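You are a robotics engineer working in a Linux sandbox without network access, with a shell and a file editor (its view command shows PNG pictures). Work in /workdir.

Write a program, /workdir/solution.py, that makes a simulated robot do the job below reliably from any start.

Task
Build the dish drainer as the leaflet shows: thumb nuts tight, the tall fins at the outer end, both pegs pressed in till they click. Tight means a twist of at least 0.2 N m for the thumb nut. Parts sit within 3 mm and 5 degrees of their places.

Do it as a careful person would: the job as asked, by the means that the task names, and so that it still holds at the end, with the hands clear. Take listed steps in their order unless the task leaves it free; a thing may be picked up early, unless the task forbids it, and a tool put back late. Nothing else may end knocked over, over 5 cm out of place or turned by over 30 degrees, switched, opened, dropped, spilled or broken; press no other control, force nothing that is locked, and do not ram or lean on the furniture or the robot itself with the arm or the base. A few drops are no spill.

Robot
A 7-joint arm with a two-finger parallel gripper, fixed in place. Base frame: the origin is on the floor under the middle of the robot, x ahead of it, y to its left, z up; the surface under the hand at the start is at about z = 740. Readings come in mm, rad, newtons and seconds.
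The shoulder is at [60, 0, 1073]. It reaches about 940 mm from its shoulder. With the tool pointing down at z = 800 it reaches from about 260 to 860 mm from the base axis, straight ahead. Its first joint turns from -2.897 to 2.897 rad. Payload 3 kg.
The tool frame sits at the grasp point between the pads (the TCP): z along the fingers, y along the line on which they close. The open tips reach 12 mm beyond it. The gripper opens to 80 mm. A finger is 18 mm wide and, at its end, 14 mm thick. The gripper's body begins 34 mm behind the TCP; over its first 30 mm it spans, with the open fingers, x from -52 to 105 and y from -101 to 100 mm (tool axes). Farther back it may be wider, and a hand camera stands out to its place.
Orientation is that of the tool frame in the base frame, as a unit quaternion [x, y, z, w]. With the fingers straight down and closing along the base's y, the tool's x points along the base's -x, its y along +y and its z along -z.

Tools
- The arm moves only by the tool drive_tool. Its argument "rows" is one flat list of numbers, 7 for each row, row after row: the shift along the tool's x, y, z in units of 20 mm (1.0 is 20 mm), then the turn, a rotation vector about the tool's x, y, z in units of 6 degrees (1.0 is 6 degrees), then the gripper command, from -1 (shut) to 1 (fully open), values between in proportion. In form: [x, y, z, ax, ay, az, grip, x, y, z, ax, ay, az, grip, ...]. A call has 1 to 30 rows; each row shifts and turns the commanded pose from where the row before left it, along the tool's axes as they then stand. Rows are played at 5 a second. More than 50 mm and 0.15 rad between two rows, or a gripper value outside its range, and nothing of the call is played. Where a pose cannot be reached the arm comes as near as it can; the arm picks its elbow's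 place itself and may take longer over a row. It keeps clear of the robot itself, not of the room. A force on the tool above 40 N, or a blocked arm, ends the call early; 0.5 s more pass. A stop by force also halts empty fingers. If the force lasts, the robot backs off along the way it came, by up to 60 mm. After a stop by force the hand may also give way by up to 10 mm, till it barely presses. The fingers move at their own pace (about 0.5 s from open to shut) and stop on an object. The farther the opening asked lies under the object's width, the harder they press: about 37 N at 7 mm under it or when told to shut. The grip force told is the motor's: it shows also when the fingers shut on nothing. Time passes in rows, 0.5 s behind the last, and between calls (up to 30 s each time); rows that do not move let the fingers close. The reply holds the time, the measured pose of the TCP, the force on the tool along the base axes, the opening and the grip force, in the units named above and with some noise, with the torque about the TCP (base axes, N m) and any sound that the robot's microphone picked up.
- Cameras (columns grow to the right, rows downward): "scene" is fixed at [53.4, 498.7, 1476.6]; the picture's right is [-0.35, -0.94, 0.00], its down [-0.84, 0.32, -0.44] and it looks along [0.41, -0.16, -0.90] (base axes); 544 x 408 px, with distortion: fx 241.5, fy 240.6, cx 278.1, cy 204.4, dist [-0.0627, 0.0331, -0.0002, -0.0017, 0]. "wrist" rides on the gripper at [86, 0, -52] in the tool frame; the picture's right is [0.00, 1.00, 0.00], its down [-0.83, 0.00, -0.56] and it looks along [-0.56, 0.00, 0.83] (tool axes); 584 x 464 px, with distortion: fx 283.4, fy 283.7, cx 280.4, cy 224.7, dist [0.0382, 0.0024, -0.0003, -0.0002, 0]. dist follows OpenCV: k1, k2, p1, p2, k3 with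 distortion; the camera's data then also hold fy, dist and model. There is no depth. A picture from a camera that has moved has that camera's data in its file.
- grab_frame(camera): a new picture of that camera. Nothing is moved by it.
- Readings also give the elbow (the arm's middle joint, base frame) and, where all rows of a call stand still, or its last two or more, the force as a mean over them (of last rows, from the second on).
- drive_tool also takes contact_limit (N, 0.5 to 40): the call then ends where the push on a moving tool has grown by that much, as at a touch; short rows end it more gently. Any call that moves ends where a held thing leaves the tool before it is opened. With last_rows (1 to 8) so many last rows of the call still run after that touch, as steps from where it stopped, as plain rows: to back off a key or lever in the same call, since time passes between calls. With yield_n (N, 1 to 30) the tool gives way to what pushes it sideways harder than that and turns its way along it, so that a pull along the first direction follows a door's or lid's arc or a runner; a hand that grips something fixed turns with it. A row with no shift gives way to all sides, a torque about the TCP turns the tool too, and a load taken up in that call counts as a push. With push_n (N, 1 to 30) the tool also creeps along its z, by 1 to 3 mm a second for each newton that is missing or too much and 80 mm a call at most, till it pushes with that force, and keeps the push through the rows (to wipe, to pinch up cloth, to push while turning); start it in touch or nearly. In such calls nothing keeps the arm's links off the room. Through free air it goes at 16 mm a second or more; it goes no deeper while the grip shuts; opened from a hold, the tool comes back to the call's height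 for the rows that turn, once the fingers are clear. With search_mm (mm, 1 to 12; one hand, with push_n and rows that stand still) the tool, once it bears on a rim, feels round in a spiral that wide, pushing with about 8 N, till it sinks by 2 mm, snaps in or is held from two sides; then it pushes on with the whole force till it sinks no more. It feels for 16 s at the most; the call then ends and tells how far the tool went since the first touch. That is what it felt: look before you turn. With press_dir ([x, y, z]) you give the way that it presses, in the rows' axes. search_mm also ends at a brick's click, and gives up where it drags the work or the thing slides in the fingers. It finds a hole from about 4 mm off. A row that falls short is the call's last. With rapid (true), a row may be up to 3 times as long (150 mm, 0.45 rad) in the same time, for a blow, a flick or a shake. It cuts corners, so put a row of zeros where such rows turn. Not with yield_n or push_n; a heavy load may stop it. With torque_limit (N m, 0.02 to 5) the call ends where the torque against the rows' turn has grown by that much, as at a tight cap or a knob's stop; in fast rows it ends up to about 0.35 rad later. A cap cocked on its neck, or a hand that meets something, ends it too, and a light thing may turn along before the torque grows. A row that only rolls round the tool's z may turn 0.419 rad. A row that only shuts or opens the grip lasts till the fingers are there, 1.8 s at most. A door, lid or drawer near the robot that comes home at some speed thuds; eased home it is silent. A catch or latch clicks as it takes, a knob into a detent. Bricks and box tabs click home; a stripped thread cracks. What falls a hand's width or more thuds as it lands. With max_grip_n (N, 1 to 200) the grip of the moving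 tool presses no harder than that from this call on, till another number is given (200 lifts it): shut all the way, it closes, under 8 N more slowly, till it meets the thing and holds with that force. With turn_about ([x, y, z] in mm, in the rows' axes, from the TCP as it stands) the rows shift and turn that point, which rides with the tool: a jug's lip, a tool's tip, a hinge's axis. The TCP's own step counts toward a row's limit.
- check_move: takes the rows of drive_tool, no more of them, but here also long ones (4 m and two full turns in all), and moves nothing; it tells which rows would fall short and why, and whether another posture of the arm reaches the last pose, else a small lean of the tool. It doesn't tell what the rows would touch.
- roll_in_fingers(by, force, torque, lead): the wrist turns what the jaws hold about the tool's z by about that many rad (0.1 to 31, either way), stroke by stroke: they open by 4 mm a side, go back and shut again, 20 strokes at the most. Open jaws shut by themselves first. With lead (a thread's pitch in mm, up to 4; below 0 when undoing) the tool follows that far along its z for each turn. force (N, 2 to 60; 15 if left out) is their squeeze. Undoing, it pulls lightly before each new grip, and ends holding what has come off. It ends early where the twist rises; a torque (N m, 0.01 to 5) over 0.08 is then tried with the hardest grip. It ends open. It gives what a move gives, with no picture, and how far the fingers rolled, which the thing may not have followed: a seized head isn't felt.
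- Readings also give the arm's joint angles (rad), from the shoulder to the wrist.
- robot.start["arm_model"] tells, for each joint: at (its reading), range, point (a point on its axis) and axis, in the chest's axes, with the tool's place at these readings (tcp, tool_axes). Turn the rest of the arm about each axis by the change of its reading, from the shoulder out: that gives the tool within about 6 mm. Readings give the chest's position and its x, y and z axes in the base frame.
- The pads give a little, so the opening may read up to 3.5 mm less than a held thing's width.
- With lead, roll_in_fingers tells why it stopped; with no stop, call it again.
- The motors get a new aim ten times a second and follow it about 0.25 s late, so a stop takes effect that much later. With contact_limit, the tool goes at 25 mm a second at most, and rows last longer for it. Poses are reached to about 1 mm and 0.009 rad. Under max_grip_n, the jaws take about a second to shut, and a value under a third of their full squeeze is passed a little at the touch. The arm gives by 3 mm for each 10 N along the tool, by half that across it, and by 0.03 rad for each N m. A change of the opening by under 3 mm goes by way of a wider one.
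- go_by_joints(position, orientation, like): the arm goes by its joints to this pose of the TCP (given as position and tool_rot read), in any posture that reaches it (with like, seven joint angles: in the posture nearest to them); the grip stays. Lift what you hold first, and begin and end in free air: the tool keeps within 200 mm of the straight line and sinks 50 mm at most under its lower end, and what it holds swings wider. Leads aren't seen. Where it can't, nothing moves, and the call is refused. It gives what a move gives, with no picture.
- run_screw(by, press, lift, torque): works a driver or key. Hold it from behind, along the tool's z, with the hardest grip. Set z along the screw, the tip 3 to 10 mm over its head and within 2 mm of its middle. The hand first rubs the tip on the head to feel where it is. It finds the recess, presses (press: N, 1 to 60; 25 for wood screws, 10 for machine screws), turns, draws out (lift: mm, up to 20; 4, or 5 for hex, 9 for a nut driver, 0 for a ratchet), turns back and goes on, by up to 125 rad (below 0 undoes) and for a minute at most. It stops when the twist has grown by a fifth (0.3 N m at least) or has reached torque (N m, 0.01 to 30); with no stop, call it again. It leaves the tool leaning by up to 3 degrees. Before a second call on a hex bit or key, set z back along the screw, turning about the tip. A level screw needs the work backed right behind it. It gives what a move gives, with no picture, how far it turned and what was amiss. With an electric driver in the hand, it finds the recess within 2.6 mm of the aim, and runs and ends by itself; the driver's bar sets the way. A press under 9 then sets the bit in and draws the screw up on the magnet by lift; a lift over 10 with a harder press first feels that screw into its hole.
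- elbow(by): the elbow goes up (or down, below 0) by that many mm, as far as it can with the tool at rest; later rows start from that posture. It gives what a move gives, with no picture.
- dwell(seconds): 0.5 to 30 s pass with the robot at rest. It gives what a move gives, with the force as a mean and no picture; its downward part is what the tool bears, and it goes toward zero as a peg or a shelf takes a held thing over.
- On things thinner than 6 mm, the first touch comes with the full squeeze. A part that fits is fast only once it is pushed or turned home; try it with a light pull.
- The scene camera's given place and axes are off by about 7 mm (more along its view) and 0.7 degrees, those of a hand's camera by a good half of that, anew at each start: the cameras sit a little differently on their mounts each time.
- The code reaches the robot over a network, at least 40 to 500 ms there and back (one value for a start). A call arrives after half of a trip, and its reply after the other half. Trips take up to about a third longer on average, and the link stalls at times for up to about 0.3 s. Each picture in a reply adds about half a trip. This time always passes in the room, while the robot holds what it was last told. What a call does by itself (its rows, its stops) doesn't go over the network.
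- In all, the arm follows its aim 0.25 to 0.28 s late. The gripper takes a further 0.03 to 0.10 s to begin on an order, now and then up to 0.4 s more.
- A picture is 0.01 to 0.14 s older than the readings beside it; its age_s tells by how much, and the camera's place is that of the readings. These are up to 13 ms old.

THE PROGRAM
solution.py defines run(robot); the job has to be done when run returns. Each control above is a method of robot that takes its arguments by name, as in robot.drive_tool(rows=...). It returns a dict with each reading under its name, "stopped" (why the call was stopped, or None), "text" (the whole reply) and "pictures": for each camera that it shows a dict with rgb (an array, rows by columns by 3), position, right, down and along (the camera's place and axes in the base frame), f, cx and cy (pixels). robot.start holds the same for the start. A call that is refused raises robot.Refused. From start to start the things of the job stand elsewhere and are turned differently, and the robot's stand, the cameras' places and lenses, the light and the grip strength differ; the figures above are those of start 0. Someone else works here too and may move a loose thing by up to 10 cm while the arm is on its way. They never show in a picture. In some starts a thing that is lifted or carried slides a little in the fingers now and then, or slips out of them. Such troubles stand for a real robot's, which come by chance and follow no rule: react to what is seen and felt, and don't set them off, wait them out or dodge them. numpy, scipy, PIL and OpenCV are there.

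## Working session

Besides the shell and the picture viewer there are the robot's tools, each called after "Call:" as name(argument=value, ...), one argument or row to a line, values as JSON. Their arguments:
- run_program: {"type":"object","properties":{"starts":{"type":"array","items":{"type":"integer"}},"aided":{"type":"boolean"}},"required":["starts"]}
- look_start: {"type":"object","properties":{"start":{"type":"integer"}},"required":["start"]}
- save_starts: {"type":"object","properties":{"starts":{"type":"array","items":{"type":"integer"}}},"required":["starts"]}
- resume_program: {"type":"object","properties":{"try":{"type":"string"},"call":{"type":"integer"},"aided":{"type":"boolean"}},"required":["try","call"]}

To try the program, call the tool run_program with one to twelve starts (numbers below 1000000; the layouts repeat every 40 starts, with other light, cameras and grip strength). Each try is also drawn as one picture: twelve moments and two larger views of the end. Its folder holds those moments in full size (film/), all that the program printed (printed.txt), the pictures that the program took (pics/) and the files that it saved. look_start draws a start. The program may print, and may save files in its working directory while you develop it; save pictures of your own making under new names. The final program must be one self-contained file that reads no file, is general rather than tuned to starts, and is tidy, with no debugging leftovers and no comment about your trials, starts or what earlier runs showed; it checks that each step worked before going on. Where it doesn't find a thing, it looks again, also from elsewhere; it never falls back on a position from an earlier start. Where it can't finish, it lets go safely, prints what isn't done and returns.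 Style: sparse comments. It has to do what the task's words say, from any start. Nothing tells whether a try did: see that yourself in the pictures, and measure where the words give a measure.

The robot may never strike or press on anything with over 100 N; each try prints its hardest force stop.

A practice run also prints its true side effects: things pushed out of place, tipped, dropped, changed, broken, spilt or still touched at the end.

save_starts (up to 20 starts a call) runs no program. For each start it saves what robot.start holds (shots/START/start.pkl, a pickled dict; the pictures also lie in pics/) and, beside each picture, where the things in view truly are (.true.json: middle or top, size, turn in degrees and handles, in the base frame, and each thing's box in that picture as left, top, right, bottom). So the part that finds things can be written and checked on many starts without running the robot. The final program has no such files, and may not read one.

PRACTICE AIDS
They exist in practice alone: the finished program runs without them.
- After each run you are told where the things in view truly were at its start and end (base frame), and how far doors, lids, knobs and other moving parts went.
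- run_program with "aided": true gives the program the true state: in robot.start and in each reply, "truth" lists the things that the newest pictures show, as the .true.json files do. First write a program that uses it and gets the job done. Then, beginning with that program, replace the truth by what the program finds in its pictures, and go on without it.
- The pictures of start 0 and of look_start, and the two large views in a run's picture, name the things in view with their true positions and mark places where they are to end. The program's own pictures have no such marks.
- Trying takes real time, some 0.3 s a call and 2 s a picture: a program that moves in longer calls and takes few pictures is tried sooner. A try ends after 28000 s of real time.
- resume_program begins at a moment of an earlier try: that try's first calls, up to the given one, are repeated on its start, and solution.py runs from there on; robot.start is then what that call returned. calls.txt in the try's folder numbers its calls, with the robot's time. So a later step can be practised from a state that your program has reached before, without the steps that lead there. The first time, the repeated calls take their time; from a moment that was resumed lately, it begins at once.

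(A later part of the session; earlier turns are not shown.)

Call:
run_program(
  starts=[180,181,182,183,184,185,186,187,188,189,190,191],
  aided=true,
)

```text
start 180: the program ran to its end; ended at 1338 s after 820 calls; force stops 0; side effects: none; picture: runs/034_start180/film.png
truly, at the start (base frame, mm): drainer slab middle [415.0, 439.0, 765.0], turned -41.0 degrees; notched rail middle [98.0, 487.0, 751.0], turned 131.0 degrees; notched rail middle [349.0, 221.0, 751.0], turned -8.0 degrees; tall plate fin middle [104.0, 731.0, 795.0], turned -48.0 degrees; tall plate fin middle [172.0, 655.0, 795.0], turned -48.0 degrees; tall plate fin middle [194.0, 630.0, 795.0], turned -48.0 degrees; short plate fin middle [126.0, 706.0, 779.0], turned -48.0 degrees; short plate fin middle [149.0, 681.0, 779.0], turned -48.0 degrees; short plate fin middle [217.0, 605.0, 779.0], turned -48.0 degrees; cutlery holder middle [687.0, 277.0, 781.0], turned -145.0 degrees; cutlery divider middle [581.0, 197.0, 809.0], turned -73.0 degrees; thumb nut middle [90.0, 587.0, 748.0], turned -141.0 degrees; thumb nut middle [27.0, 636.0, 748.0], turned -152.0 degrees; thumb nut middle [462.0, 101.0, 748.0], turned 73.0 degrees; thumb nut middle [527.0, 48.0, 748.0], turned 142.0 degrees; drying peg middle [598.0, 144.0, 808.0], turned 107.0 degrees
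truly, at the end (base frame, mm): drainer slab middle [414.0, 437.0, 765.0], turned -41.0 degrees; notched rail middle [389.0, 518.0, 768.0], turned 139.0 degrees; notched rail middle [330.0, 451.0, 768.0], turned 139.0 degrees; tall plate fin middle [349.0, 493.0, 806.0], turned -41.0 degrees; tall plate fin middle [329.0, 511.0, 806.0], turned -41.0 degrees; tall plate fin middle [308.0, 528.0, 806.0], turned -41.0 degrees; short plate fin middle [390.0, 458.0, 790.0], turned -41.0 degrees; short plate fin middle [369.0, 476.0, 790.0], turned -41.0 degrees; short plate fin middle [410.0, 441.0, 790.0], turned -41.0 degrees; cutlery holder middle [533.0, 384.0, 798.0], turned -41.0 degrees; cutlery divider middle [533.0, 384.0, 812.0], turned -41.0 degrees; thumb nut middle [468.0, 450.0, 787.0], turned -152.0 degrees; thumb nut middle [408.0, 382.0, 787.0], turned -126.0 degrees; thumb nut middle [252.0, 519.0, 787.0], turned 115.0 degrees; drying peg middle [451.0, 349.0, 807.0], turned 139.0 degrees; drying peg middle [507.0, 300.0, 807.0], turned 125.0 degrees
The drainer is built.

start 181: the program ran to its end; ended at 1384 s after 789 calls; force stops 0; side effects: none; picture: runs/034_start181/film.png
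truly, at the start (base frame, mm): drainer slab middle [495.0, 445.0, 765.0], turned -47.0 degrees; notched rail middle [285.0, 401.0, 751.0], turned -20.0 degrees; notched rail middle [519.0, 134.0, 751.0], turned 147.0 degrees; tall plate fin middle [130.0, 704.0, 795.0], turned -45.0 degrees; tall plate fin middle [202.0, 632.0, 795.0], turned -45.0 degrees; tall plate fin middle [226.0, 608.0, 795.0], turned -45.0 degrees; short plate fin middle [154.0, 680.0, 779.0], turned -45.0 degrees; short plate fin middle [178.0, 656.0, 779.0], turned -45.0 degrees; short plate fin middle [250.0, 584.0, 779.0], turned -45.0 degrees; cutlery holder middle [774.0, 428.0, 781.0], turned 82.0 degrees; cutlery divider middle [625.0, 183.0, 809.0], turned -52.0 degrees; thumb nut middle [118.0, 514.0, 748.0], turned 29.0 degrees; thumb nut middle [62.0, 630.0, 748.0], turned 104.0 degrees; thumb nut middle [431.0, 122.0, 748.0], turned 95.0 degrees; thumb nut middle [647.0, -22.0, 748.0], turned -33.0 degrees; drying peg middle [659.0, 139.0, 808.0], turned 128.0 degrees
truly, at the end (base frame, mm): drainer slab middle [495.0, 443.0, 765.0], turned -47.0 degrees; notched rail middle [412.0, 465.0, 768.0], turned -47.0 degrees; notched rail middle [478.0, 526.0, 768.0], turned -47.0 degrees; tall plate fin middle [436.0, 506.0, 806.0], turned -47.0 degrees; tall plate fin middle [418.0, 525.0, 806.0], turned -47.0 degrees; tall plate fin middle [400.0, 545.0, 806.0], turned -47.0 degrees; short plate fin middle [490.0, 446.0, 790.0], turned -47.0 degrees; short plate fin middle [472.0, 466.0, 790.0], turned -47.0 degrees; short plate fin middle [454.0, 486.0, 790.0], turned -47.0 degrees; cutlery holder middle [607.0, 376.0, 798.0], turned 133.0 degrees; cutlery divider middle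 [607.0, 376.0, 812.0], turned -47.0 degrees; thumb nut middle [483.0, 389.0, 787.0], turned 17.0 degrees; thumb nut middle [549.0, 450.0, 787.0], turned -59.0 degrees; thumb nut middle [408.0, 602.0, 787.0], turned 119.0 degrees; thumb nut middle [342.0, 541.0, 787.0], turned 15.0 degrees; drying peg middle [521.0, 352.0, 807.0], turned 148.0 degrees
Trying again: something has been moved.
The drainer is built.

start 182: the program ran to its end; ended at 1531 s after 898 calls; force stops 0; side effects: none; picture: runs/034_start182/film.png
truly, at the start (base frame, mm): drainer slab middle [461.0, 490.0, 765.0], turned -47.0 degrees; notched rail middle [258.0, 433.0, 751.0], turned -7.0 degrees; notched rail middle [462.0, 237.0, 751.0], turned -39.0 degrees; tall plate fin middle [161.0, 782.0, 795.0], turned -32.0 degrees; tall plate fin middle [247.0, 727.0, 795.0], turned -32.0 degrees; tall plate fin middle [276.0, 709.0, 795.0], turned -32.0 degrees; short plate fin middle [190.0, 763.0, 779.0], turned -32.0 degrees; short plate fin middle [218.0, 745.0, 779.0], turned -32.0 degrees; short plate fin middle [305.0, 690.0, 779.0], turned -32.0 degrees; cutlery holder middle [702.0, 347.0, 781.0], turned -46.0 degrees; cutlery divider middle [657.0, 247.0, 809.0], turned -40.0 degrees; thumb nut middle [198.0, 585.0, 748.0], turned -133.0 degrees; thumb nut middle [158.0, 618.0, 748.0], turned 54.0 degrees; thumb nut middle [647.0, 131.0, 748.0], turned -46.0 degrees; thumb nut middle [609.0, 197.0, 748.0], turned 91.0 degrees; drying peg middle [699.0, 211.0, 808.0], turned 140.0 degrees
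truly, at the end (base frame, mm): drainer slab middle [460.0, 488.0, 765.0], turned -47.0 degrees; notched rail middle [378.0, 511.0, 768.0], turned -47.0 degrees; notched rail middle [443.0, 572.0, 768.0], turned 133.0 degrees; tall plate fin middle [402.0, 551.0, 806.0], turned -47.0 degrees; tall plate fin middle [383.0, 571.0, 806.0], turned -47.0 degrees; tall plate fin middle [365.0, 591.0, 806.0], turned -47.0 degrees; short plate fin middle [438.0, 512.0, 790.0], turned -47.0 degrees; short plate fin middle [420.0, 532.0, 790.0], turned -47.0 degrees; short plate fin middle [457.0, 492.0, 790.0], turned -47.0 degrees; cutlery holder middle [572.0, 423.0, 798.0], turned -47.0 degrees; cutlery divider middle [572.0, 423.0, 812.0], turned -47.0 degrees; thumb nut middle [449.0, 434.0, 787.0], turned 55.0 degrees; thumb nut middle [307.0, 587.0, 787.0], turned -51.0 degrees; thumb nut middle [515.0, 496.0, 787.0], turned 139.0 degrees; drying peg middle [538.0, 343.0, 807.0], turned 160.0 degrees; drying peg middle [487.0, 398.0, 807.0], turned 163.0 degrees
Trying again: something has been moved.
Trying again: the nut slipped out of the fingers.
The drainer is built.

start 183: the program ran to its end; ended at 1331 s after 810 calls; force stops 0; side effects: none; picture: runs/034_start183/film.png
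truly, at the start (base frame, mm): drainer slab middle [523.0, 421.0, 765.0], turned -46.0 degrees; notched rail middle [256.0, 374.0, 751.0], turned -46.0 degrees; notched rail middle [474.0, 227.0, 751.0], turned -17.0 degrees; tall plate fin middle [239.0, 751.0, 795.0], turned -29.0 degrees; tall plate fin middle [328.0, 702.0, 795.0], turned -29.0 degrees; tall plate fin middle [358.0, 686.0, 795.0], turned -29.0 degrees; short plate fin middle [268.0, 735.0, 779.0], turned -29.0 degrees; short plate fin middle [298.0, 719.0, 779.0], turned -29.0 degrees; short plate fin middle [388.0, 670.0, 779.0], turned -29.0 degrees; cutlery holder middle [753.0, 255.0, 781.0], turned -153.0 degrees; cutlery divider middle [661.0, 169.0, 809.0], turned -48.0 degrees; thumb nut middle [157.0, 589.0, 748.0], turned 0.0 degrees; thumb nut middle [266.0, 548.0, 748.0], turned -73.0 degrees; thumb nut middle [574.0, 117.0, 748.0], turned -35.0 degrees; thumb nut middle [704.0, -35.0, 748.0], turned -146.0 degrees; drying peg middle [698.0, 128.0, 808.0], turned 132.0 degrees
truly, at the end (base frame, mm): drainer slab middle [522.0, 418.0, 765.0], turned -46.0 degrees; notched rail middle [439.0, 439.0, 768.0], turned -46.0 degrees; notched rail middle [504.0, 501.0, 768.0], turned 135.0 degrees; tall plate fin middle [462.0, 479.0, 806.0], turned -46.0 degrees; tall plate fin middle [443.0, 498.0, 806.0], turned -46.0 degrees; tall plate fin middle [424.0, 518.0, 806.0], turned -46.0 degrees; short plate fin middle [519.0, 422.0, 790.0], turned -46.0 degrees; short plate fin middle [500.0, 441.0, 790.0], turned -46.0 degrees; short plate fin middle [481.0, 460.0, 790.0], turned -46.0 degrees; cutlery holder middle [637.0, 356.0, 798.0], turned -45.0 degrees; cutlery divider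 middle [637.0, 356.0, 812.0], turned -45.0 degrees; thumb nut middle [577.0, 427.0, 787.0], turned -47.0 degrees; thumb nut middle [512.0, 364.0, 787.0], turned -37.0 degrees; thumb nut middle [367.0, 512.0, 787.0], turned -114.0 degrees; drying peg middle [604.0, 275.0, 807.0], turned 149.0 degrees; drying peg middle [551.0, 328.0, 808.0], turned 165.0 degrees
Trying again: the tall fin slipped out of the fingers.
The drainer is built.

start 184: the program ran to its end; ended at 1284 s after 782 calls; force stops 0; side effects: none; picture: runs/034_start184/film.png
truly, at the start (base frame, mm): drainer slab middle [449.0, 421.0, 765.0], turned -45.0 degrees; notched rail middle [269.0, 368.0, 751.0], turned -49.0 degrees; notched rail middle [620.0, 273.0, 751.0], turned -133.0 degrees; tall plate fin middle [152.0, 769.0, 795.0], turned -46.0 degrees; tall plate fin middle [223.0, 696.0, 795.0], turned -46.0 degrees; tall plate fin middle [246.0, 672.0, 795.0], turned -46.0 degrees; short plate fin middle [175.0, 745.0, 779.0], turned -46.0 degrees; short plate fin middle [199.0, 721.0, 779.0], turned -46.0 degrees; short plate fin middle [270.0, 647.0, 779.0], turned -46.0 degrees; cutlery holder middle [822.0, 186.0, 781.0], turned -23.0 degrees; cutlery divider middle [645.0, 200.0, 809.0], turned -44.0 degrees; thumb nut middle [185.0, 508.0, 748.0], turned -37.0 degrees; thumb nut middle [58.0, 512.0, 748.0], turned 159.0 degrees; thumb nut middle [493.0, 163.0, 748.0], turned -150.0 degrees; thumb nut middle [759.0, -6.0, 748.0], turned -131.0 degrees; drying peg middle [685.0, 162.0, 808.0], turned 136.0 degrees
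truly, at the end (base frame, mm): drainer slab middle [449.0, 419.0, 765.0], turned -45.0 degrees; notched rail middle [366.0, 438.0, 768.0], turned -45.0 degrees; notched rail middle [430.0, 501.0, 768.0], turned -45.0 degrees; tall plate fin middle [389.0, 479.0, 806.0], turned -45.0 degrees; tall plate fin middle [369.0, 498.0, 806.0], turned -45.0 degrees; tall plate fin middle [351.0, 517.0, 806.0], turned -45.0 degrees; short plate fin middle [445.0, 422.0, 790.0], turned -45.0 degrees; short plate fin middle [427.0, 442.0, 790.0], turned -45.0 degrees; short plate fin middle [407.0, 460.0, 790.0], turned -45.0 degrees; cutlery holder middle [564.0, 356.0, 798.0], turned 135.0 degrees; cutlery divider middle [563.0, 356.0, 812.0], turned -45.0 degrees; thumb nut middle [503.0, 428.0, 787.0], turned -49.0 degrees; thumb nut middle [440.0, 364.0, 787.0], turned 89.0 degrees; thumb nut middle [356.0, 575.0, 787.0], turned -129.0 degrees; thumb nut middle [293.0, 511.0, 787.0], turned -84.0 degrees; drying peg middle [533.0, 276.0, 808.0], turned 150.0 degrees
Trying again: the peg slipped out of the fingers.
The drainer is built.

start 185: the program ran to its end; ended at 1431 s after 818 calls; force stops 0; side effects: none; picture: runs/034_start185/film.png
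truly, at the start (base frame, mm): drainer slab middle [438.0, 377.0, 765.0], turned -49.0 degrees; notched rail middle [173.0, 356.0, 751.0], turned -35.0 degrees; notched rail middle [364.0, 190.0, 751.0], turned 155.0 degrees; tall plate fin middle [160.0, 772.0, 795.0], turned -51.0 degrees; tall plate fin middle [224.0, 692.0, 795.0], turned -51.0 degrees; tall plate fin middle [245.0, 666.0, 795.0], turned -51.0 degrees; short plate fin middle [181.0, 746.0, 779.0], turned -51.0 degrees; short plate fin middle [203.0, 719.0, 779.0], turned -51.0 degrees; short plate fin middle [266.0, 639.0, 779.0], turned -51.0 degrees; cutlery holder middle [765.0, 223.0, 781.0], turned 146.0 degrees; cutlery divider middle [560.0, 128.0, 809.0], turned -41.0 degrees; thumb nut middle [71.0, 524.0, 748.0], turned 60.0 degrees; thumb nut middle [42.0, 464.0, 748.0], turned 129.0 degrees; thumb nut middle [469.0, 50.0, 748.0], turned -32.0 degrees; thumb nut middle [543.0, 43.0, 748.0], turned -14.0 degrees; drying peg middle [602.0, 91.0, 808.0], turned 139.0 degrees
truly, at the end (base frame, mm): drainer slab middle [437.0, 376.0, 765.0], turned -49.0 degrees; notched rail middle [356.0, 402.0, 768.0], turned -49.0 degrees; notched rail middle [424.0, 460.0, 768.0], turned -49.0 degrees; tall plate fin middle [382.0, 441.0, 806.0], turned -50.0 degrees; tall plate fin middle [364.0, 461.0, 806.0], turned -50.0 degrees; tall plate fin middle [347.0, 482.0, 806.0], turned -50.0 degrees; short plate fin middle [434.0, 380.0, 790.0], turned -50.0 degrees; short plate fin middle [417.0, 400.0, 790.0], turned -50.0 degrees; short plate fin middle [399.0, 421.0, 790.0], turned -50.0 degrees; cutlery holder middle [548.0, 306.0, 798.0], turned -49.0 degrees; cutlery divider middle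 [548.0, 307.0, 812.0], turned -49.0 degrees; thumb nut middle [289.0, 481.0, 787.0], turned 18.0 degrees; thumb nut middle [424.0, 322.0, 787.0], turned 56.0 degrees; thumb nut middle [357.0, 539.0, 787.0], turned 1.0 degrees; thumb nut middle [492.0, 381.0, 787.0], turned -28.0 degrees; drying peg middle [461.0, 284.0, 808.0], turned 160.0 degrees
The drainer is built.

start 186: the program ran to its end; ended at 1371 s after 879 calls; force stops 0; side effects: none; picture: runs/034_start186/film.png
truly, at the start (base frame, mm): drainer slab middle [414.0, 458.0, 765.0], turned -49.0 degrees; notched rail middle [218.0, 418.0, 751.0], turned 144.0 degrees; notched rail middle [394.0, 210.0, 751.0], turned -51.0 degrees; tall plate fin middle [148.0, 786.0, 795.0], turned -38.0 degrees; tall plate fin middle [229.0, 723.0, 795.0], turned -38.0 degrees; tall plate fin middle [256.0, 703.0, 795.0], turned -38.0 degrees; short plate fin middle [175.0, 765.0, 779.0], turned -38.0 degrees; short plate fin middle [202.0, 744.0, 779.0], turned -38.0 degrees; short plate fin middle [283.0, 682.0, 779.0], turned -38.0 degrees; cutlery holder middle [800.0, 243.0, 781.0], turned -163.0 degrees; cutlery divider middle [554.0, 209.0, 809.0], turned -45.0 degrees; thumb nut middle [186.0, 592.0, 748.0], turned 97.0 degrees; thumb nut middle [-13.0, 664.0, 748.0], turned -168.0 degrees; thumb nut middle [501.0, 80.0, 748.0], turned -9.0 degrees; thumb nut middle [544.0, 108.0, 748.0], turned -70.0 degrees; drying peg middle [594.0, 170.0, 808.0], turned 135.0 degrees
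truly, at the end (base frame, mm): drainer slab middle [413.0, 455.0, 765.0], turned -49.0 degrees; notched rail middle [332.0, 480.0, 768.0], turned 131.0 degrees; notched rail middle [401.0, 539.0, 768.0], turned -49.0 degrees; tall plate fin middle [357.0, 519.0, 806.0], turned -50.0 degrees; tall plate fin middle [340.0, 540.0, 806.0], turned -50.0 degrees; tall plate fin middle [323.0, 561.0, 806.0], turned -50.0 degrees; short plate fin middle [392.0, 479.0, 790.0], turned -50.0 degrees; short plate fin middle [375.0, 500.0, 790.0], turned -50.0 degrees; short plate fin middle [410.0, 458.0, 790.0], turned -50.0 degrees; cutlery holder middle [523.0, 385.0, 798.0], turned -49.0 degrees; cutlery divider middle [523.0, 385.0, 812.0], turned -49.0 degrees; thumb nut middle [400.0, 401.0, 787.0], turned 88.0 degrees; thumb nut middle [333.0, 617.0, 787.0], turned 148.0 degrees; thumb nut middle [264.0, 559.0, 787.0], turned 19.0 degrees; thumb nut middle [468.0, 460.0, 787.0], turned -74.0 degrees; drying peg middle [486.0, 306.0, 808.0], turned 146.0 degrees
Trying again: something has been moved.
The drainer is built.

start 187: the program ran to its end; ended at 1754 s after 1024 calls; force stops 1, the hardest at 40 N; side effects: none; picture: runs/034_start187/film.png
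truly, at the start (base frame, mm): drainer slab middle [516.0, 426.0, 765.0], turned 137.0 degrees; notched rail middle [297.0, 385.0, 751.0], turned 155.0 degrees; notched rail middle [541.0, 217.0, 751.0], turned -46.0 degrees; tall plate fin middle [216.0, 739.0, 795.0], turned -55.0 degrees; tall plate fin middle [276.0, 655.0, 795.0], turned -55.0 degrees; tall plate fin middle [295.0, 628.0, 795.0], turned -55.0 degrees; short plate fin middle [236.0, 711.0, 779.0], turned -55.0 degrees; short plate fin middle [256.0, 683.0, 779.0], turned -55.0 degrees; short plate fin middle [315.0, 600.0, 779.0], turned -55.0 degrees; cutlery holder middle [756.0, -34.0, 781.0], turned -133.0 degrees; cutlery divider middle [659.0, 187.0, 809.0], turned -45.0 degrees; thumb nut middle [205.0, 510.0, 748.0], turned -61.0 degrees; thumb nut middle [126.0, 587.0, 748.0], turned -94.0 degrees; thumb nut middle [531.0, 164.0, 748.0], turned -47.0 degrees; thumb nut middle [665.0, 83.0, 748.0], turned 177.0 degrees; drying peg middle [699.0, 148.0, 808.0], turned 135.0 degrees
truly, at the end (base frame, mm): drainer slab middle [516.0, 426.0, 765.0], turned 138.0 degrees; notched rail middle [599.0, 412.0, 768.0], turned 137.0 degrees; notched rail middle [538.0, 344.0, 768.0], turned -42.0 degrees; tall plate fin middle [578.0, 369.0, 806.0], turned -42.0 degrees; tall plate fin middle [598.0, 351.0, 806.0], turned -42.0 degrees; tall plate fin middle [618.0, 333.0, 806.0], turned -42.0 degrees; short plate fin middle [519.0, 423.0, 790.0], turned -42.0 degrees; short plate fin middle [539.0, 405.0, 790.0], turned -42.0 degrees; short plate fin middle [559.0, 387.0, 790.0], turned -42.0 degrees; cutlery holder middle [397.0, 482.0, 798.0], turned -42.0 degrees; cutlery divider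 middle [397.0, 482.0, 812.0], turned -42.0 degrees; thumb nut middle [676.0, 340.0, 787.0], turned -127.0 degrees; thumb nut middle [522.0, 481.0, 787.0], turned -117.0 degrees; thumb nut middle [615.0, 274.0, 787.0], turned -40.0 degrees; thumb nut middle [462.0, 415.0, 787.0], turned 167.0 degrees; drying peg middle [427.0, 565.0, 808.0], turned -179.0 degrees
The drainer is built.

start 188: the program ran to its end; ended at 1240 s after 814 calls; force stops 0; side effects: none; picture: runs/034_start188/film.png
truly, at the start (base frame, mm): drainer slab middle [539.0, 387.0, 765.0], turned -48.0 degrees; notched rail middle [316.0, 320.0, 751.0], turned -2.0 degrees; notched rail middle [485.0, 153.0, 751.0], turned -20.0 degrees; tall plate fin middle [197.0, 651.0, 795.0], turned -25.0 degrees; tall plate fin middle [289.0, 608.0, 795.0], turned -25.0 degrees; tall plate fin middle [320.0, 593.0, 795.0], turned -25.0 degrees; short plate fin middle [228.0, 636.0, 779.0], turned -25.0 degrees; short plate fin middle [259.0, 622.0, 779.0], turned -25.0 degrees; short plate fin middle [351.0, 579.0, 779.0], turned -25.0 degrees; cutlery holder middle [839.0, 211.0, 781.0], turned -52.0 degrees; cutlery divider middle [660.0, 81.0, 809.0], turned -23.0 degrees; thumb nut middle [152.0, 409.0, 748.0], turned -56.0 degrees; thumb nut middle [160.0, 506.0, 748.0], turned 158.0 degrees; thumb nut middle [576.0, -14.0, 748.0], turned -169.0 degrees; thumb nut middle [706.0, -114.0, 748.0], turned 6.0 degrees; drying peg middle [712.0, 59.0, 808.0], turned 157.0 degrees
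truly, at the end (base frame, mm): drainer slab middle [538.0, 385.0, 765.0], turned -48.0 degrees; notched rail middle [523.0, 469.0, 768.0], turned 132.0 degrees; notched rail middle [456.0, 409.0, 768.0], turned 132.0 degrees; tall plate fin middle [481.0, 449.0, 806.0], turned -48.0 degrees; tall plate fin middle [463.0, 469.0, 806.0], turned -48.0 degrees; tall plate fin middle [445.0, 489.0, 806.0], turned -48.0 degrees; short plate fin middle [517.0, 409.0, 790.0], turned -48.0 degrees; short plate fin middle [498.0, 429.0, 790.0], turned -48.0 degrees; short plate fin middle [535.0, 390.0, 790.0], turned -48.0 degrees; cutlery holder middle [651.0, 317.0, 798.0], turned 132.0 degrees; cutlery divider middle [651.0, 318.0, 812.0], turned -48.0 degrees; thumb nut middle [526.0, 331.0, 787.0], turned -115.0 degrees; thumb nut middle [593.0, 391.0, 787.0], turned 114.0 degrees; thumb nut middle [387.0, 486.0, 787.0], turned -118.0 degrees; thumb nut middle [454.0, 546.0, 787.0], turned 63.0 degrees; drying peg middle [615.0, 238.0, 808.0], turned 177.0 degrees
The drainer is built.

start 189: the program ran to its end; ended at 1409 s after 799 calls; force stops 0; side effects: none; picture: runs/034_start189/film.png
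truly, at the start (base frame, mm): drainer slab middle [504.0, 346.0, 765.0], turned -51.0 degrees; notched rail middle [226.0, 318.0, 751.0], turned -41.0 degrees; notched rail middle [485.0, 96.0, 751.0], turned -51.0 degrees; tall plate fin middle [255.0, 707.0, 795.0], turned -61.0 degrees; tall plate fin middle [305.0, 618.0, 795.0], turned -61.0 degrees; tall plate fin middle [321.0, 588.0, 795.0], turned -61.0 degrees; short plate fin middle [271.0, 677.0, 779.0], turned -61.0 degrees; short plate fin middle [288.0, 647.0, 779.0], turned -61.0 degrees; short plate fin middle [338.0, 558.0, 779.0], turned -61.0 degrees; cutlery holder middle [778.0, 160.0, 781.0], turned -33.0 degrees; cutlery divider middle [626.0, 100.0, 809.0], turned -53.0 degrees; thumb nut middle [206.0, 515.0, 748.0], turned -168.0 degrees; thumb nut middle [60.0, 512.0, 748.0], turned 130.0 degrees; thumb nut middle [568.0, -35.0, 748.0], turned 54.0 degrees; thumb nut middle [727.0, -99.0, 748.0], turned -102.0 degrees; drying peg middle [660.0, 56.0, 808.0], turned 127.0 degrees
truly, at the end (base frame, mm): drainer slab middle [503.0, 344.0, 765.0], turned -51.0 degrees; notched rail middle [422.0, 372.0, 768.0], turned -51.0 degrees; notched rail middle [493.0, 428.0, 768.0], turned 129.0 degrees; tall plate fin middle [449.0, 410.0, 806.0], turned -52.0 degrees; tall plate fin middle [432.0, 431.0, 806.0], turned -52.0 degrees; tall plate fin middle [415.0, 452.0, 806.0], turned -52.0 degrees; short plate fin middle [500.0, 348.0, 790.0], turned -51.0 degrees; short plate fin middle [466.0, 390.0, 790.0], turned -52.0 degrees; short plate fin middle [483.0, 369.0, 790.0], turned -52.0 degrees; cutlery holder middle [611.0, 271.0, 798.0], turned 129.0 degrees; cutlery divider middle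 [611.0, 271.0, 812.0], turned -51.0 degrees; thumb nut middle [558.0, 347.0, 787.0], turned -173.0 degrees; thumb nut middle [427.0, 509.0, 787.0], turned 87.0 degrees; thumb nut middle [357.0, 452.0, 787.0], turned 86.0 degrees; thumb nut middle [488.0, 290.0, 787.0], turned -47.0 degrees; drying peg middle [571.0, 193.0, 807.0], turned 144.0 degrees
The drainer is built.

start 190: the program ran to its end; ended at 1498 s after 890 calls; force stops 0; side effects: none; picture: runs/034_start190/film.png
truly, at the start (base frame, mm): drainer slab middle [535.0, 458.0, 765.0], turned -46.0 degrees; notched rail middle [314.0, 362.0, 751.0], turned -44.0 degrees; notched rail middle [465.0, 329.0, 751.0], turned -35.0 degrees; tall plate fin middle [268.0, 772.0, 795.0], turned -39.0 degrees; tall plate fin middle [347.0, 708.0, 795.0], turned -39.0 degrees; tall plate fin middle [374.0, 686.0, 795.0], turned -39.0 degrees; short plate fin middle [295.0, 751.0, 779.0], turned -39.0 degrees; short plate fin middle [321.0, 729.0, 779.0], turned -39.0 degrees; short plate fin middle [400.0, 665.0, 779.0], turned -39.0 degrees; cutlery holder middle [870.0, 298.0, 781.0], turned -39.0 degrees; cutlery divider middle [758.0, 224.0, 809.0], turned -28.0 degrees; thumb nut middle [276.0, 487.0, 748.0], turned 30.0 degrees; thumb nut middle [561.0, 128.0, 748.0], turned -62.0 degrees; thumb nut middle [698.0, 38.0, 748.0], turned -145.0 degrees; drying peg middle [807.0, 198.0, 808.0], turned 152.0 degrees; drying peg middle [857.0, 172.0, 808.0], turned 152.0 degrees
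truly, at the end (base frame, mm): drainer slab middle [534.0, 457.0, 765.0], turned -46.0 degrees; notched rail middle [451.0, 477.0, 768.0], turned -46.0 degrees; notched rail middle [515.0, 540.0, 768.0], turned 134.0 degrees; tall plate fin middle [474.0, 518.0, 806.0], turned -46.0 degrees; tall plate fin middle [455.0, 538.0, 806.0], turned -46.0 degrees; tall plate fin middle [436.0, 557.0, 806.0], turned -46.0 degrees; short plate fin middle [511.0, 480.0, 790.0], turned -46.0 degrees; short plate fin middle [492.0, 499.0, 790.0], turned -46.0 degrees; short plate fin middle [530.0, 461.0, 790.0], turned -46.0 degrees; cutlery holder middle [648.0, 394.0, 798.0], turned -46.0 degrees; cutlery divider middle [648.0, 393.0, 812.0], turned -46.0 degrees; thumb nut middle [588.0, 465.0, 787.0], turned 72.0 degrees; thumb nut middle [524.0, 402.0, 787.0], turned -141.0 degrees; drying peg middle [563.0, 367.0, 807.0], turned 179.0 degrees; drying peg middle [616.0, 313.0, 808.0], turned 164.0 degrees; peg holder middle [807.0, 198.0, 758.0], turned -28.0 degrees
The drainer is built.

start 191: the program ran to its end; ended at 1390 s after 812 calls; force stops 0; side effects: none; picture: runs/034_start191/film.png
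truly, at the start (base frame, mm): drainer slab middle [609.0, 146.0, 765.0], turned -93.0 degrees; notched rail middle [372.0, 296.0, 751.0], turned 92.0 degrees; notched rail middle [380.0, 55.0, 751.0], turned 61.0 degrees; tall plate fin middle [566.0, 595.0, 795.0], turned -84.0 degrees; tall plate fin middle [577.0, 493.0, 795.0], turned -84.0 degrees; tall plate fin middle [580.0, 460.0, 795.0], turned -84.0 degrees; short plate fin middle [570.0, 561.0, 779.0], turned -84.0 degrees; short plate fin middle [573.0, 527.0, 779.0], turned -84.0 degrees; short plate fin middle [583.0, 426.0, 779.0], turned -84.0 degrees; cutlery holder middle [706.0, -272.0, 781.0], turned -47.0 degrees; cutlery divider middle [560.0, -180.0, 809.0], turned -124.0 degrees; thumb nut middle [470.0, 326.0, 748.0], turned 0.0 degrees; thumb nut middle [459.0, 496.0, 748.0], turned 126.0 degrees; thumb nut middle [396.0, -96.0, 748.0], turned -73.0 degrees; thumb nut middle [336.0, -111.0, 748.0], turned 44.0 degrees; drying peg middle [529.0, -226.0, 808.0], turned 56.0 degrees
truly, at the end (base frame, mm): drainer slab middle [605.0, 143.0, 765.0], turned -93.0 degrees; notched rail middle [564.0, 218.0, 768.0], turned 87.0 degrees; notched rail middle [654.0, 213.0, 768.0], turned 87.0 degrees; tall plate fin middle [609.0, 229.0, 806.0], turned -93.0 degrees; tall plate fin middle [611.0, 256.0, 806.0], turned -93.0 degrees; tall plate fin middle [612.0, 283.0, 806.0], turned -93.0 degrees; short plate fin middle [606.0, 149.0, 790.0], turned -93.0 degrees; short plate fin middle [607.0, 176.0, 790.0], turned -93.0 degrees; short plate fin middle [608.0, 203.0, 790.0], turned -93.0 degrees; cutlery holder middle [636.0, 18.0, 798.0], turned 87.0 degrees; cutlery divider middle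 [635.0, 18.0, 812.0], turned -93.0 degrees; thumb nut middle [659.0, 317.0, 787.0], turned 5.0 degrees; thumb nut middle [649.0, 109.0, 787.0], turned 126.0 degrees; thumb nut middle [569.0, 321.0, 787.0], turned -17.0 degrees; thumb nut middle [559.0, 114.0, 787.0], turned 48.0 degrees; drying peg middle [559.0, 61.0, 807.0], turned 88.0 degrees
Trying again: something has been moved.
Trying again: the short fin slipped out of the fingers.
The drainer is built.
```

```bash
cd /workdir; OMP_NUM_THREADS=1 python3 tmp/sm.py 034 | cut -c1-220; OMP_NUM_THREADS=1 python3 tmp/jd.py 034
```

```text
== 034_start180 1338 END
== 034_start181 1383 END
   nut  197  377 GONE nut [429.7 122.7 748.2]
   nut  210  407 fallen nut [511 90 748] up [0 0 10] 0.96 1.09
== 034_start182 1530 END
   rail  024  76 GONE rail [259 434.5 751.9]
   rail  038  115 fallen rail [199 465 752] up [ 0 0 10] 0.91 0.97
   nut  079 215 SLIP [497 445.9 909 ]
   nut  097  243 fallen nut [556 364 766] up [0 0 10] 0.90 0.96
   short f 756 1328 down [0.7 0.8 6.2] [ 2.1 -0.7 0.8] in row 6: the force on the tool 
== 034_start183 1330 END
   tall fi 576 962 SLIP [240.6 750.6 898.4]
   tall fi 593  988 fallen tall fin [241 753 796] up [ 0 0 10] 0.94 0.78
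== 034_start184 1284 END
   peg  678 1116 SLIP [495.7 313.7 917.5]
   peg  696 1141 fallen peg [540 281 764] up [-10 0 0] 0.80 0.71
   peg  700 1163 to None [178 546 749] up [-1 0 0] tool [161 4 12]
== 034_start185 1430 END
   tall fi 523  977 down [1.5 0.2 9.8] [1.5 0.2 0.1] in row 6: the force on the tool 
   short f 586 1096 down [ 0.5 0.5 -0.5] [-0.2 0.1 1.5] 
   divider 697 1280 down [ 0.9 1 77.4] [-0.3 -0.2 0.5] in row 4: the force on the tool 
== 034_start186 1371 END
   nut  365  565 GONE nut [185.3 590.6 747.9]
   nut  378  592 fallen nut [146 624 748] up [0 0 10] 0.92 1.02
   nut  496  787 in hand 0.14 0.13 0.78 0.26 0.83 [-0.5 0 3.8 0 1.2 0 ]
   short f 678 1067 in hand 0.63 0.93 0.90 0.51 0.83 [-0.5 0 5.1 0 0.3 0 ]
   short f 678 1083 down [ 0.6 0.3 -0.4] [-0.6 -1.3 2.6] 
   short f 738 1170 down [-0.3 -0.4 3.8] [-1.1 -0.4 0.9] in row 4: the force on the tool 
   holder  770 1213 seen 0.79 [-3.2 0.5 -0.1 0 0 -0.3]
   peg  879 1371 sits tall fin [ 3.9 0.4 0.2 -0.1 -2.6 -0.6] 0.90
== 034_start187 1754 END
   rail  030  98 WARN STOP drive_tool {'max_grip_n': 200} stopped in row 1: the force on the tool passed its limit at 40 N (the readings are fr
   nut  170  349 down [0.1 0.2 2.8] [-0.1 -0.9 0.8] in row 7: the force on the tool 
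   short f 754 1273 down [-0.8 1.1 5.7] [ 1.3 -0.1 -2.1] in row 4: the force on the tool 
   short f 783 1309 sits short fin [-1.3 -0.4 8.3 -0.7 4.2 0.1] 0.90
   short f 783 1309 WARN nudge short fin [ 2.7 -1.8 0 ] True
   short f 795 1338 sits short fin [-0.4 -0.5 3.8 -0.1 1.5 0.1] 0.92
   short f 795 1338 WARN nudge short fin [ 0.9 -0.7 0 ] True
   short f 817 1406 down [0 0.8 13 ] [ 0.4 0.2 -0.9] in row 6: the force on the tool 
   short f 846 1433 sits short fin [-0.3 -0.6 5.8 0.2 3.8 0.2] 0.92
   short f 846 1433 WARN nudge short fin [ 2 -2 0] True
   short f 868 1500 down [-0.5 0.6 13.2] [-0.6 1.4 0.5] in row 5: the force on the tool 
   short f 898 1529 sits short fin [0 -0.5 2.7 0 1.5 0.2] 0.95
   short f 898 1529 WARN nudge short fin [ 0.8 -0.7 0 ] True
== 034_start188 1240 END
== 034_start189 1409 END
   short f 653 1173 down [ 0.7 -0.4 6.9] [0.2 0.3 2.2] in row 4: the force on the tool 
   peg  753 1334 slab [0.3 0 0 ] 0.54 169
   peg  759 1344 WARN slab relocated [503.9 343.4 765.5] 0.90
== 034_start190 1498 END
   short f 740 1280 down [0.5 0.5 4.2] [1.1 3.5 0.9] in row 5: the force on the tool 
   holder  779 1341 down [1.3 1.3 0.3] [ 1.2 -0.1 0.7] in row 8: the force on the tool 
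== 034_start191 1389 END
   rail  025  74 GONE rail [370.9 296.1 751.3]
   rail  038  109 fallen rail [341 226 751] up [0 0 10] 0.98 1.06
   short f 603 1061 SLIP [582.6 426.3 867.7]
   short f 620 1086 fallen short fin [583 426 779] up [0 0 10] 0.92 0.83
   short f 655 1148 in hand 0.71 0.82 0.89 0.63 0.83 [-0.2 0 4.6 0.1 -0.2 0 ]
   holder  697 1215 seen 0.80 [-3.2 0.7 -0.1 0 0 -0.1]
034_start180 15 
034_start181 15 short2 [-1.1 -1.6  0.5] t0 y0
034_start182 15 
034_start183 15 
034_start184 15 cutlery0 [ 0.4 -2.4  0.6] t0 y0; cutlery0 [ 1.1 -1.7  0.1] t0 y0
034_start185 15 
034_start186 15 
034_start187 15 
034_start188 15 
034_start189 15 
034_start190 16 
034_start191 15 cutlery0 [-1.5 -1.9  0.5] t0 y0
```

```bash
cd /workdir; grep -n "WARN STOP" -B14 -A14 runs/034_start187/log.txt | cut -c1-250; grep -n "WARN STOP" -B9 -A6 runs/032_start171/log.txt | cut -c1-250; grep -n "WARN STOP" -B9 -A6 runs/028_start123/log.txt | cut -c1-250
```

```text
25-  38   found nut [664.1  83.  748.6] 0.91
26-  38   found nut [124.6 587.1 748.6] 0.89
27-  38 pick rail [295.8 385.2 751.6] w 20 at [ 0.  0. 15.] tool [96. -0.  0.] cost 0
28-  71   [p0022]
29-  71   seen 0.99 [ 0.   0.   0.  -0.  -0.  -0.1]
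30-  76   [p0024]
31-  76   seen 0.91 [ 0.1  0.4  0.1 -0.   0.   0. ]
32-  81   width 19.5 [ 0.2  0.2 -0.1] [ 1.   0.5  0.6 -0.1 -0.1  0.1] None
33-  84   to slab [599. 411. 758.] up [0. 0. 1.] tool [100.   0.   0.]
34-  88   [p0030]
35-  88   in hand 0.80 0.73 0.69 0.72 0.61 [ 0.3  0.3 -0.4  0.   0.1  0.1]
36-  88   slab [ 0.1 -0.2 -0.1] 0.98 105
37-  95   down [ 0.3  0.9 10.8] [ 0.2 -1.  -0.4] in row 15: the force on the tool
38-  97   down [ 0.1  1.  -0.1] [-0.5 -1.7  3.2] 
39:  98   WARN STOP drive_tool {'max_grip_n': 200} stopped in row 1: the force on the tool passed its limit at 40 N (the readings are from after the stop); the commanded pose is now the measured one [-0.3, 0.4, 0.2]
40- 101   [p0039]
41- 101   slab [0.3 0.2 0. ] 0.99 140
42- 101   sits rail [ 0.6 -0.8 -0.1  0.   0.1 -0. ] 0.95
43- 101 pick rail [539.7 217.2 751.9] w 20 at [54.  0. 15.] tool [104.   0.  -0.] cost 3
44- 104   [p0041]
45- 104   seen 0.98 [ 0.1  0.3  0.  -0.  -0.  -0.2]
46- 110   [p0043]
47- 110   seen 0.92 [ 0.1  0.2  0.  -0.  -0.   0.1]
48- 114   width 19.6 [0.2 0.5 0.4] [-0.3 -0.8  1.5  0.2 -0.1  0.4] None
49- 117   to slab [537. 345. 758.] up [0. 0. 1.] tool [96.  0.  0.]
50- 119   [p0049]
51- 119   in hand 0.82 0.71 0.65 0.76 0.59 [-0.1  0.2  0.7  0.   0.3  0.1]
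52- 119   slab [0.1 0.3 0.1] 0.96 113
53- 128   down [-0.7  0.3  0.1] [0.1 0.2 0.2] in row 21: the force on the tool
41-  99   down [-0.5 -0.6  1. ] [-0.5  0.1  9.2] 
42- 104   [p0044]
43- 104   slab [ 0.  -0.1 -0. ] 0.99 87
44- 104   sits rail [-0.1 -0.5 -0.2  0.   0.1  0.3] 0.96
45- 104 pick rail [413.    4.7 751.5] w 20 at [ 0.  0. 15.] tool [67.  0.  0.] cost 0
46- 107   [p0046]
47- 107   seen 0.98 [-0.6 -0.1  0.1  0.  -0.  -0.1]
48- 111   [p0048]
49- 111   seen 0.90 [-0.1  0.3  0.1 -0.  -0.   0. ]
50: 115   WARN STOP drive_tool {'max_grip_n': 200} stopped in row 1: the force on the tool passed its limit at 40 N (the readings are from after the stop); the commanded pose is now the measured one [-0.8, -0.1, 2.0]
51- 115   width 19.7 [-0.8 -0.1  2. ] [-0.4  0.2 -1.8 -0.2  0.  -0.2] stopped in row 1: the force on the tool passed its limit at 40 N (the readings are from after the stop); the commanded pose is now the measured one
52- 118   to slab [655. 206. 757.] up [0. 0. 1.] tool [66. -0.  0.]
53- 122   [p0054]
54- 122   in hand 0.60 0.56 0.51 0.52 0.33 [ 0.1  0.3 -0.3  0.  -0.   0.4]
55- 122   slab [-0.1  0.1  0.1] 0.99 74
56- 128   down [ 0.4 -0.5 19.5] [ 1.6 -1.7  0.5] in row 11: the force on the tool
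182- 705   [p0397]
183- 705   seen 0.94 [-0.1 -0.   0.  -0.   0.  -0. ]
184- 710   [p0399]
185- 710   seen 0.86 [ 0.1 -0.1  0.   0.  -0.  -0. ]
186- 714   width 24.8 [ 0.4  0.3 -0.7] [ 0.3  0.4 -0.6  0.2 -0.  -0.2] None
187- 717   to slab [495. -42. 785.] up [0. 0. 1.] tool [23.  0. -0.]
188- 721   [p0405]
189- 721   in hand 0.88 0.77 0.78 0.82 0.65 [-0.1 -0.  -0.   0.   0.1  0. ]
190- 721   slab [0.5 0.1 0. ] 0.99 240
191: 727   WARN STOP drive_tool {'contact_limit': 5} stopped in row 9: the force on the tool passed its limit at 40 N (the readings are from after the stop); the commanded pose is now the measured one [-0.2, 1.1, -0.3]
192- 727   down [-0.4 -0.4  0.8] [-0.2  1.1 -0.3] in row 9: the force on the tool 
193- 739   sweep -50.0 130.0 [ 0.4  0.5 -0.4] None
194- 743   stroke 0.1 180 24.9 [-2.3 -4.   2.6] -0.05 
195- 752   stroke 0.1 181 25.0 [-0.9 -1.   3.7] -0.02 
196- 760   stroke 0.1 180 24.9 [-0.2 -1.  -0.4] -0.02 
197- 768   stroke 0.1 180 25.2 [-5.2 -1.2  4. ] -0.02 
```

```bash
cd /workdir; awk '$1>=1230 && $1<=1590' runs/034_start187/log.txt | grep -v "\[p0" | cut -c1-170
```

```text
1233   sits tall fin [-0.6 -0.4  1.3 -0.   0.5  0. ] 0.94
1233 pick short fin [314.3 600.3 779.8] w 10 at [ 0.  0. 62.] tool [-32.   0.  -0.] cost 0
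1240   seen 1.00 [-0.4  0.4 -0.   0.  -0.  -0.1]
1243   seen 0.99 [-0.1 -0.2 -0.  -0.  -0.   0. ]
1247   width 9.2 [-0.3  0.  -0.4] [ 0.2  0.5 -0.6 -0.1 -0.1 -0.2] None
1250   to slab [560. 387. 763.] up [0.2 0.  1. ] tool [ 9. -9. -2.]
1254   in hand 0.94 0.93 0.85 0.84 0.60 [0.  0.1 0.  0.  0.1 0.1]
1254   slab [ 0.1  0.4 -0.1] 1.00 134
1260   down [-0.1  0.1 15.6] [-1.1  0.8  0.2] in row 4: the force on the tool 
1262   down [ 0.7 -0.1  5.9] [2.1 1.7 0.2] in row 8: the force on the tool 
1266   down [0.4 0.3 6. ] [ 0.5  1.3 -0.5] in row 5: the force on the tool 
1270   down [ 0.7 -0.3  6.2] [ 0.7  1.5 -1. ] in row 6: the force on the tool 
1273   down [-0.8  1.1  5.7] [ 1.3 -0.1 -2.1] in row 4: the force on the tool 
1277   down [ 1.4 -0.8  6.5] [0.2 0.7 0. ] in row 5: the force on the tool 
1293   search
1293   down [-1.4 -1.6  2.7] [0.5 0.2 0.8] in row 5: it sank and bears agai
1299   slab [-0.4  0.6 -0.1] 1.00 141
1309   sits short fin [-1.3 -0.4  8.3 -0.7  4.2  0.1] 0.90
1309   WARN nudge short fin [ 2.7 -1.8  0. ] True
1320   touch [-0.4  0.5 -1.2] [ 0.4 -0.9  0.7]
1326   dragged [ 2.8 -0.7 -5. ] [0.4 2.2 4.5] None
1338   sits short fin [-0.4 -0.5  3.8 -0.1  1.5  0.1] 0.92
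1338   WARN nudge short fin [ 0.9 -0.7  0. ] True
1349   touch [ 0.   0.3 -0.3] [-1.   0.5  0.7]
1356   dragged [ 1.4  0.8 -3.2] [ 1.  -0.4  3.8] None
1367   sits short fin [-0.5 -0.7  1.1  0.1  0.6  0.1] 0.94
1367 pick short fin [254.8 684.  779.8] w 10 at [ 0.  0. 62.] tool [-39.   0.   0.] cost 0
1373   seen 1.00 [ 0.5  0.3 -0.   0.  -0.  -0. ]
1376   seen 1.00 [-0.4 -0.3 -0.  -0.   0.  -0. ]
1380   width 9.3 [0.3 0.2 0.1] [ 0.3  0.4 -0.1  0.1 -0.1 -0.2] None
1382   to slab [539. 404. 762.] up [0.1 0.  1. ] tool [ 7. -7. -1.]
1388   in hand 0.95 0.95 0.90 0.87 0.83 [-0.2  0.1  0.3 -0.   0.   0.1]
1388   slab [0.2 0.2 0.1] 0.99 179
1393   down [ 0.5  0.8 12.4] [-0.1  0.3 -1. ] in row 8: the force on the tool 
1395   down [ 0.5  0.5 11. ] [ 0.9 -0.3 -2.3] in row 4: the force on the tool 
1398   down [ 0.9  0.3 11.9] [1.2 0.4 0. ] in row 4: the force on the tool 
1402   down [-0.   0.5 12.5] [ 0.1  0.7 -2.2] in row 5: the force on the tool 
1406   down [-0.   0.8 13. ] [ 0.4  0.2 -0.9] in row 6: the force on the tool 
1410   down [ 0.3 -0.1 11.9] [ 1.1  1.1 -2. ] in row 6: the force on the tool 
1417   search
1417   down [1.  2.7 2.2] [-1.2 -0.1  1.3] in row 5: it sank and bears agai
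1423   slab [-0.1  0.1 -0.1] 1.00 183
1433   sits short fin [-0.3 -0.6  5.8  0.2  3.8  0.2] 0.92
1433   WARN nudge short fin [ 2. -2.  0.] True
1444   touch [ 0.3  0.7 -0.1] [-0.4 -0.4 -0.2]
1450   dragged [ 2.3 -2.  -5.6] [1.1 1.6 2.7] None
1462   sits short fin [ 0.2 -0.3  1.   0.1  0.   0.2] 0.91
1462 pick short fin [236.1 711.4 779.7] w 10 at [ 0.  0. 62.] tool [-41.   0.   0.] cost 0
1466   seen 1.00 [-1.1 -0.5 -0.  -0.  -0.   0.4]
1469   seen 1.00 [ 0.  -0.2 -0.   0.  -0.   0.1]
1474   width 9.7 [-0.7  0.2 -0.1] [-1.2  0.1  0.8 -0.3 -0.1 -0.2] None
1477   to slab [519. 423. 762.] up [0.1 0.  1. ] tool [ 4. -7. -1.]
1481   in hand 1.00 0.90 0.85 0.89 0.81 [-0.   0.1  0.2  0.   0.1  0.1]
1481   slab [-0.1 -0.1 -0. ] 1.00 205
1487   down [ 1.   0.4 15.1] [-0.1 -0.6  0.8] in row 6: the force on the tool 
1489   down [ 1.1  0.6 14.8] [0.7 0.  0.3] in row 2: the force on the tool 
1492   down [ 0.4  0.6 14.3] [ 0.5  0.6 -0.4] in row 5: the force on the tool 
1496   down [ 0.3  0.9 14.2] [-0.2 -0.4  0.1] in row 5: the force on the tool 
1500   down [-0.5  0.6 13.2] [-0.6  1.4  0.5] in row 5: the force on the tool 
1503   down [ 0.1  0.5 14.7] [ 0.  -0.1 -1. ] in row 3: the force on the tool 
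1506   search
1506   down [0.5 1.4 8.1] [ 0.7  0.4 -1.9] in row 5: it sank and bears agai
1514   search
1514   down [ 1.2 -0.5 -1.6] [-0.1  0.7 -0.3] in row 5: it sank and bears agai
1520   slab [ 0.1  0.4 -0.1] 0.98 216
1529   sits short fin [-0.  -0.5  2.7  0.   1.5  0.2] 0.95
1529   WARN nudge short fin [ 0.8 -0.7  0. ] True
1541   touch [ 0.3 -0.1 -0.3] [-0.5  0.2 -0.4]
1547   dragged [ 1.7 -0.2 -2.3] [ 0.1 -0.1  3. ] None
1558   sits short fin [-0.2 -0.5  0.9  0.1  0.6  0.1] 0.91
1558 pick holder [755.9 -31.8 781.7] w 58 at [ 0.  0. 70.] tool [49. -0.  0.] cost 0
1564   seen 0.85 [-2.1  0.2 -0.1 -0.   0.   0.3]
1567   seen 0.86 [ 0.1 -0.1  0.1  0.   0.   0.1]
1572   width 57.9 [ 0.6 -1.  -0.1] [ 0.4  0.4  0.4  0.  -0.1 -0. ] None
1575   to slab [397. 483. 758.] up [0. 0. 1.] tool [82.  0. -0.]
1584   in hand 0.66 0.60 0.55 0.57 0.48 [ 0.1  0.2  0.6 -0.   0.7  0.2]
1584   slab [0.3 0.4 0.1] 1.00 103
1590   down [ 0.2 -0.8  0. ] [0.3 0.2 0.1] in row 8: the force on the tool 
```

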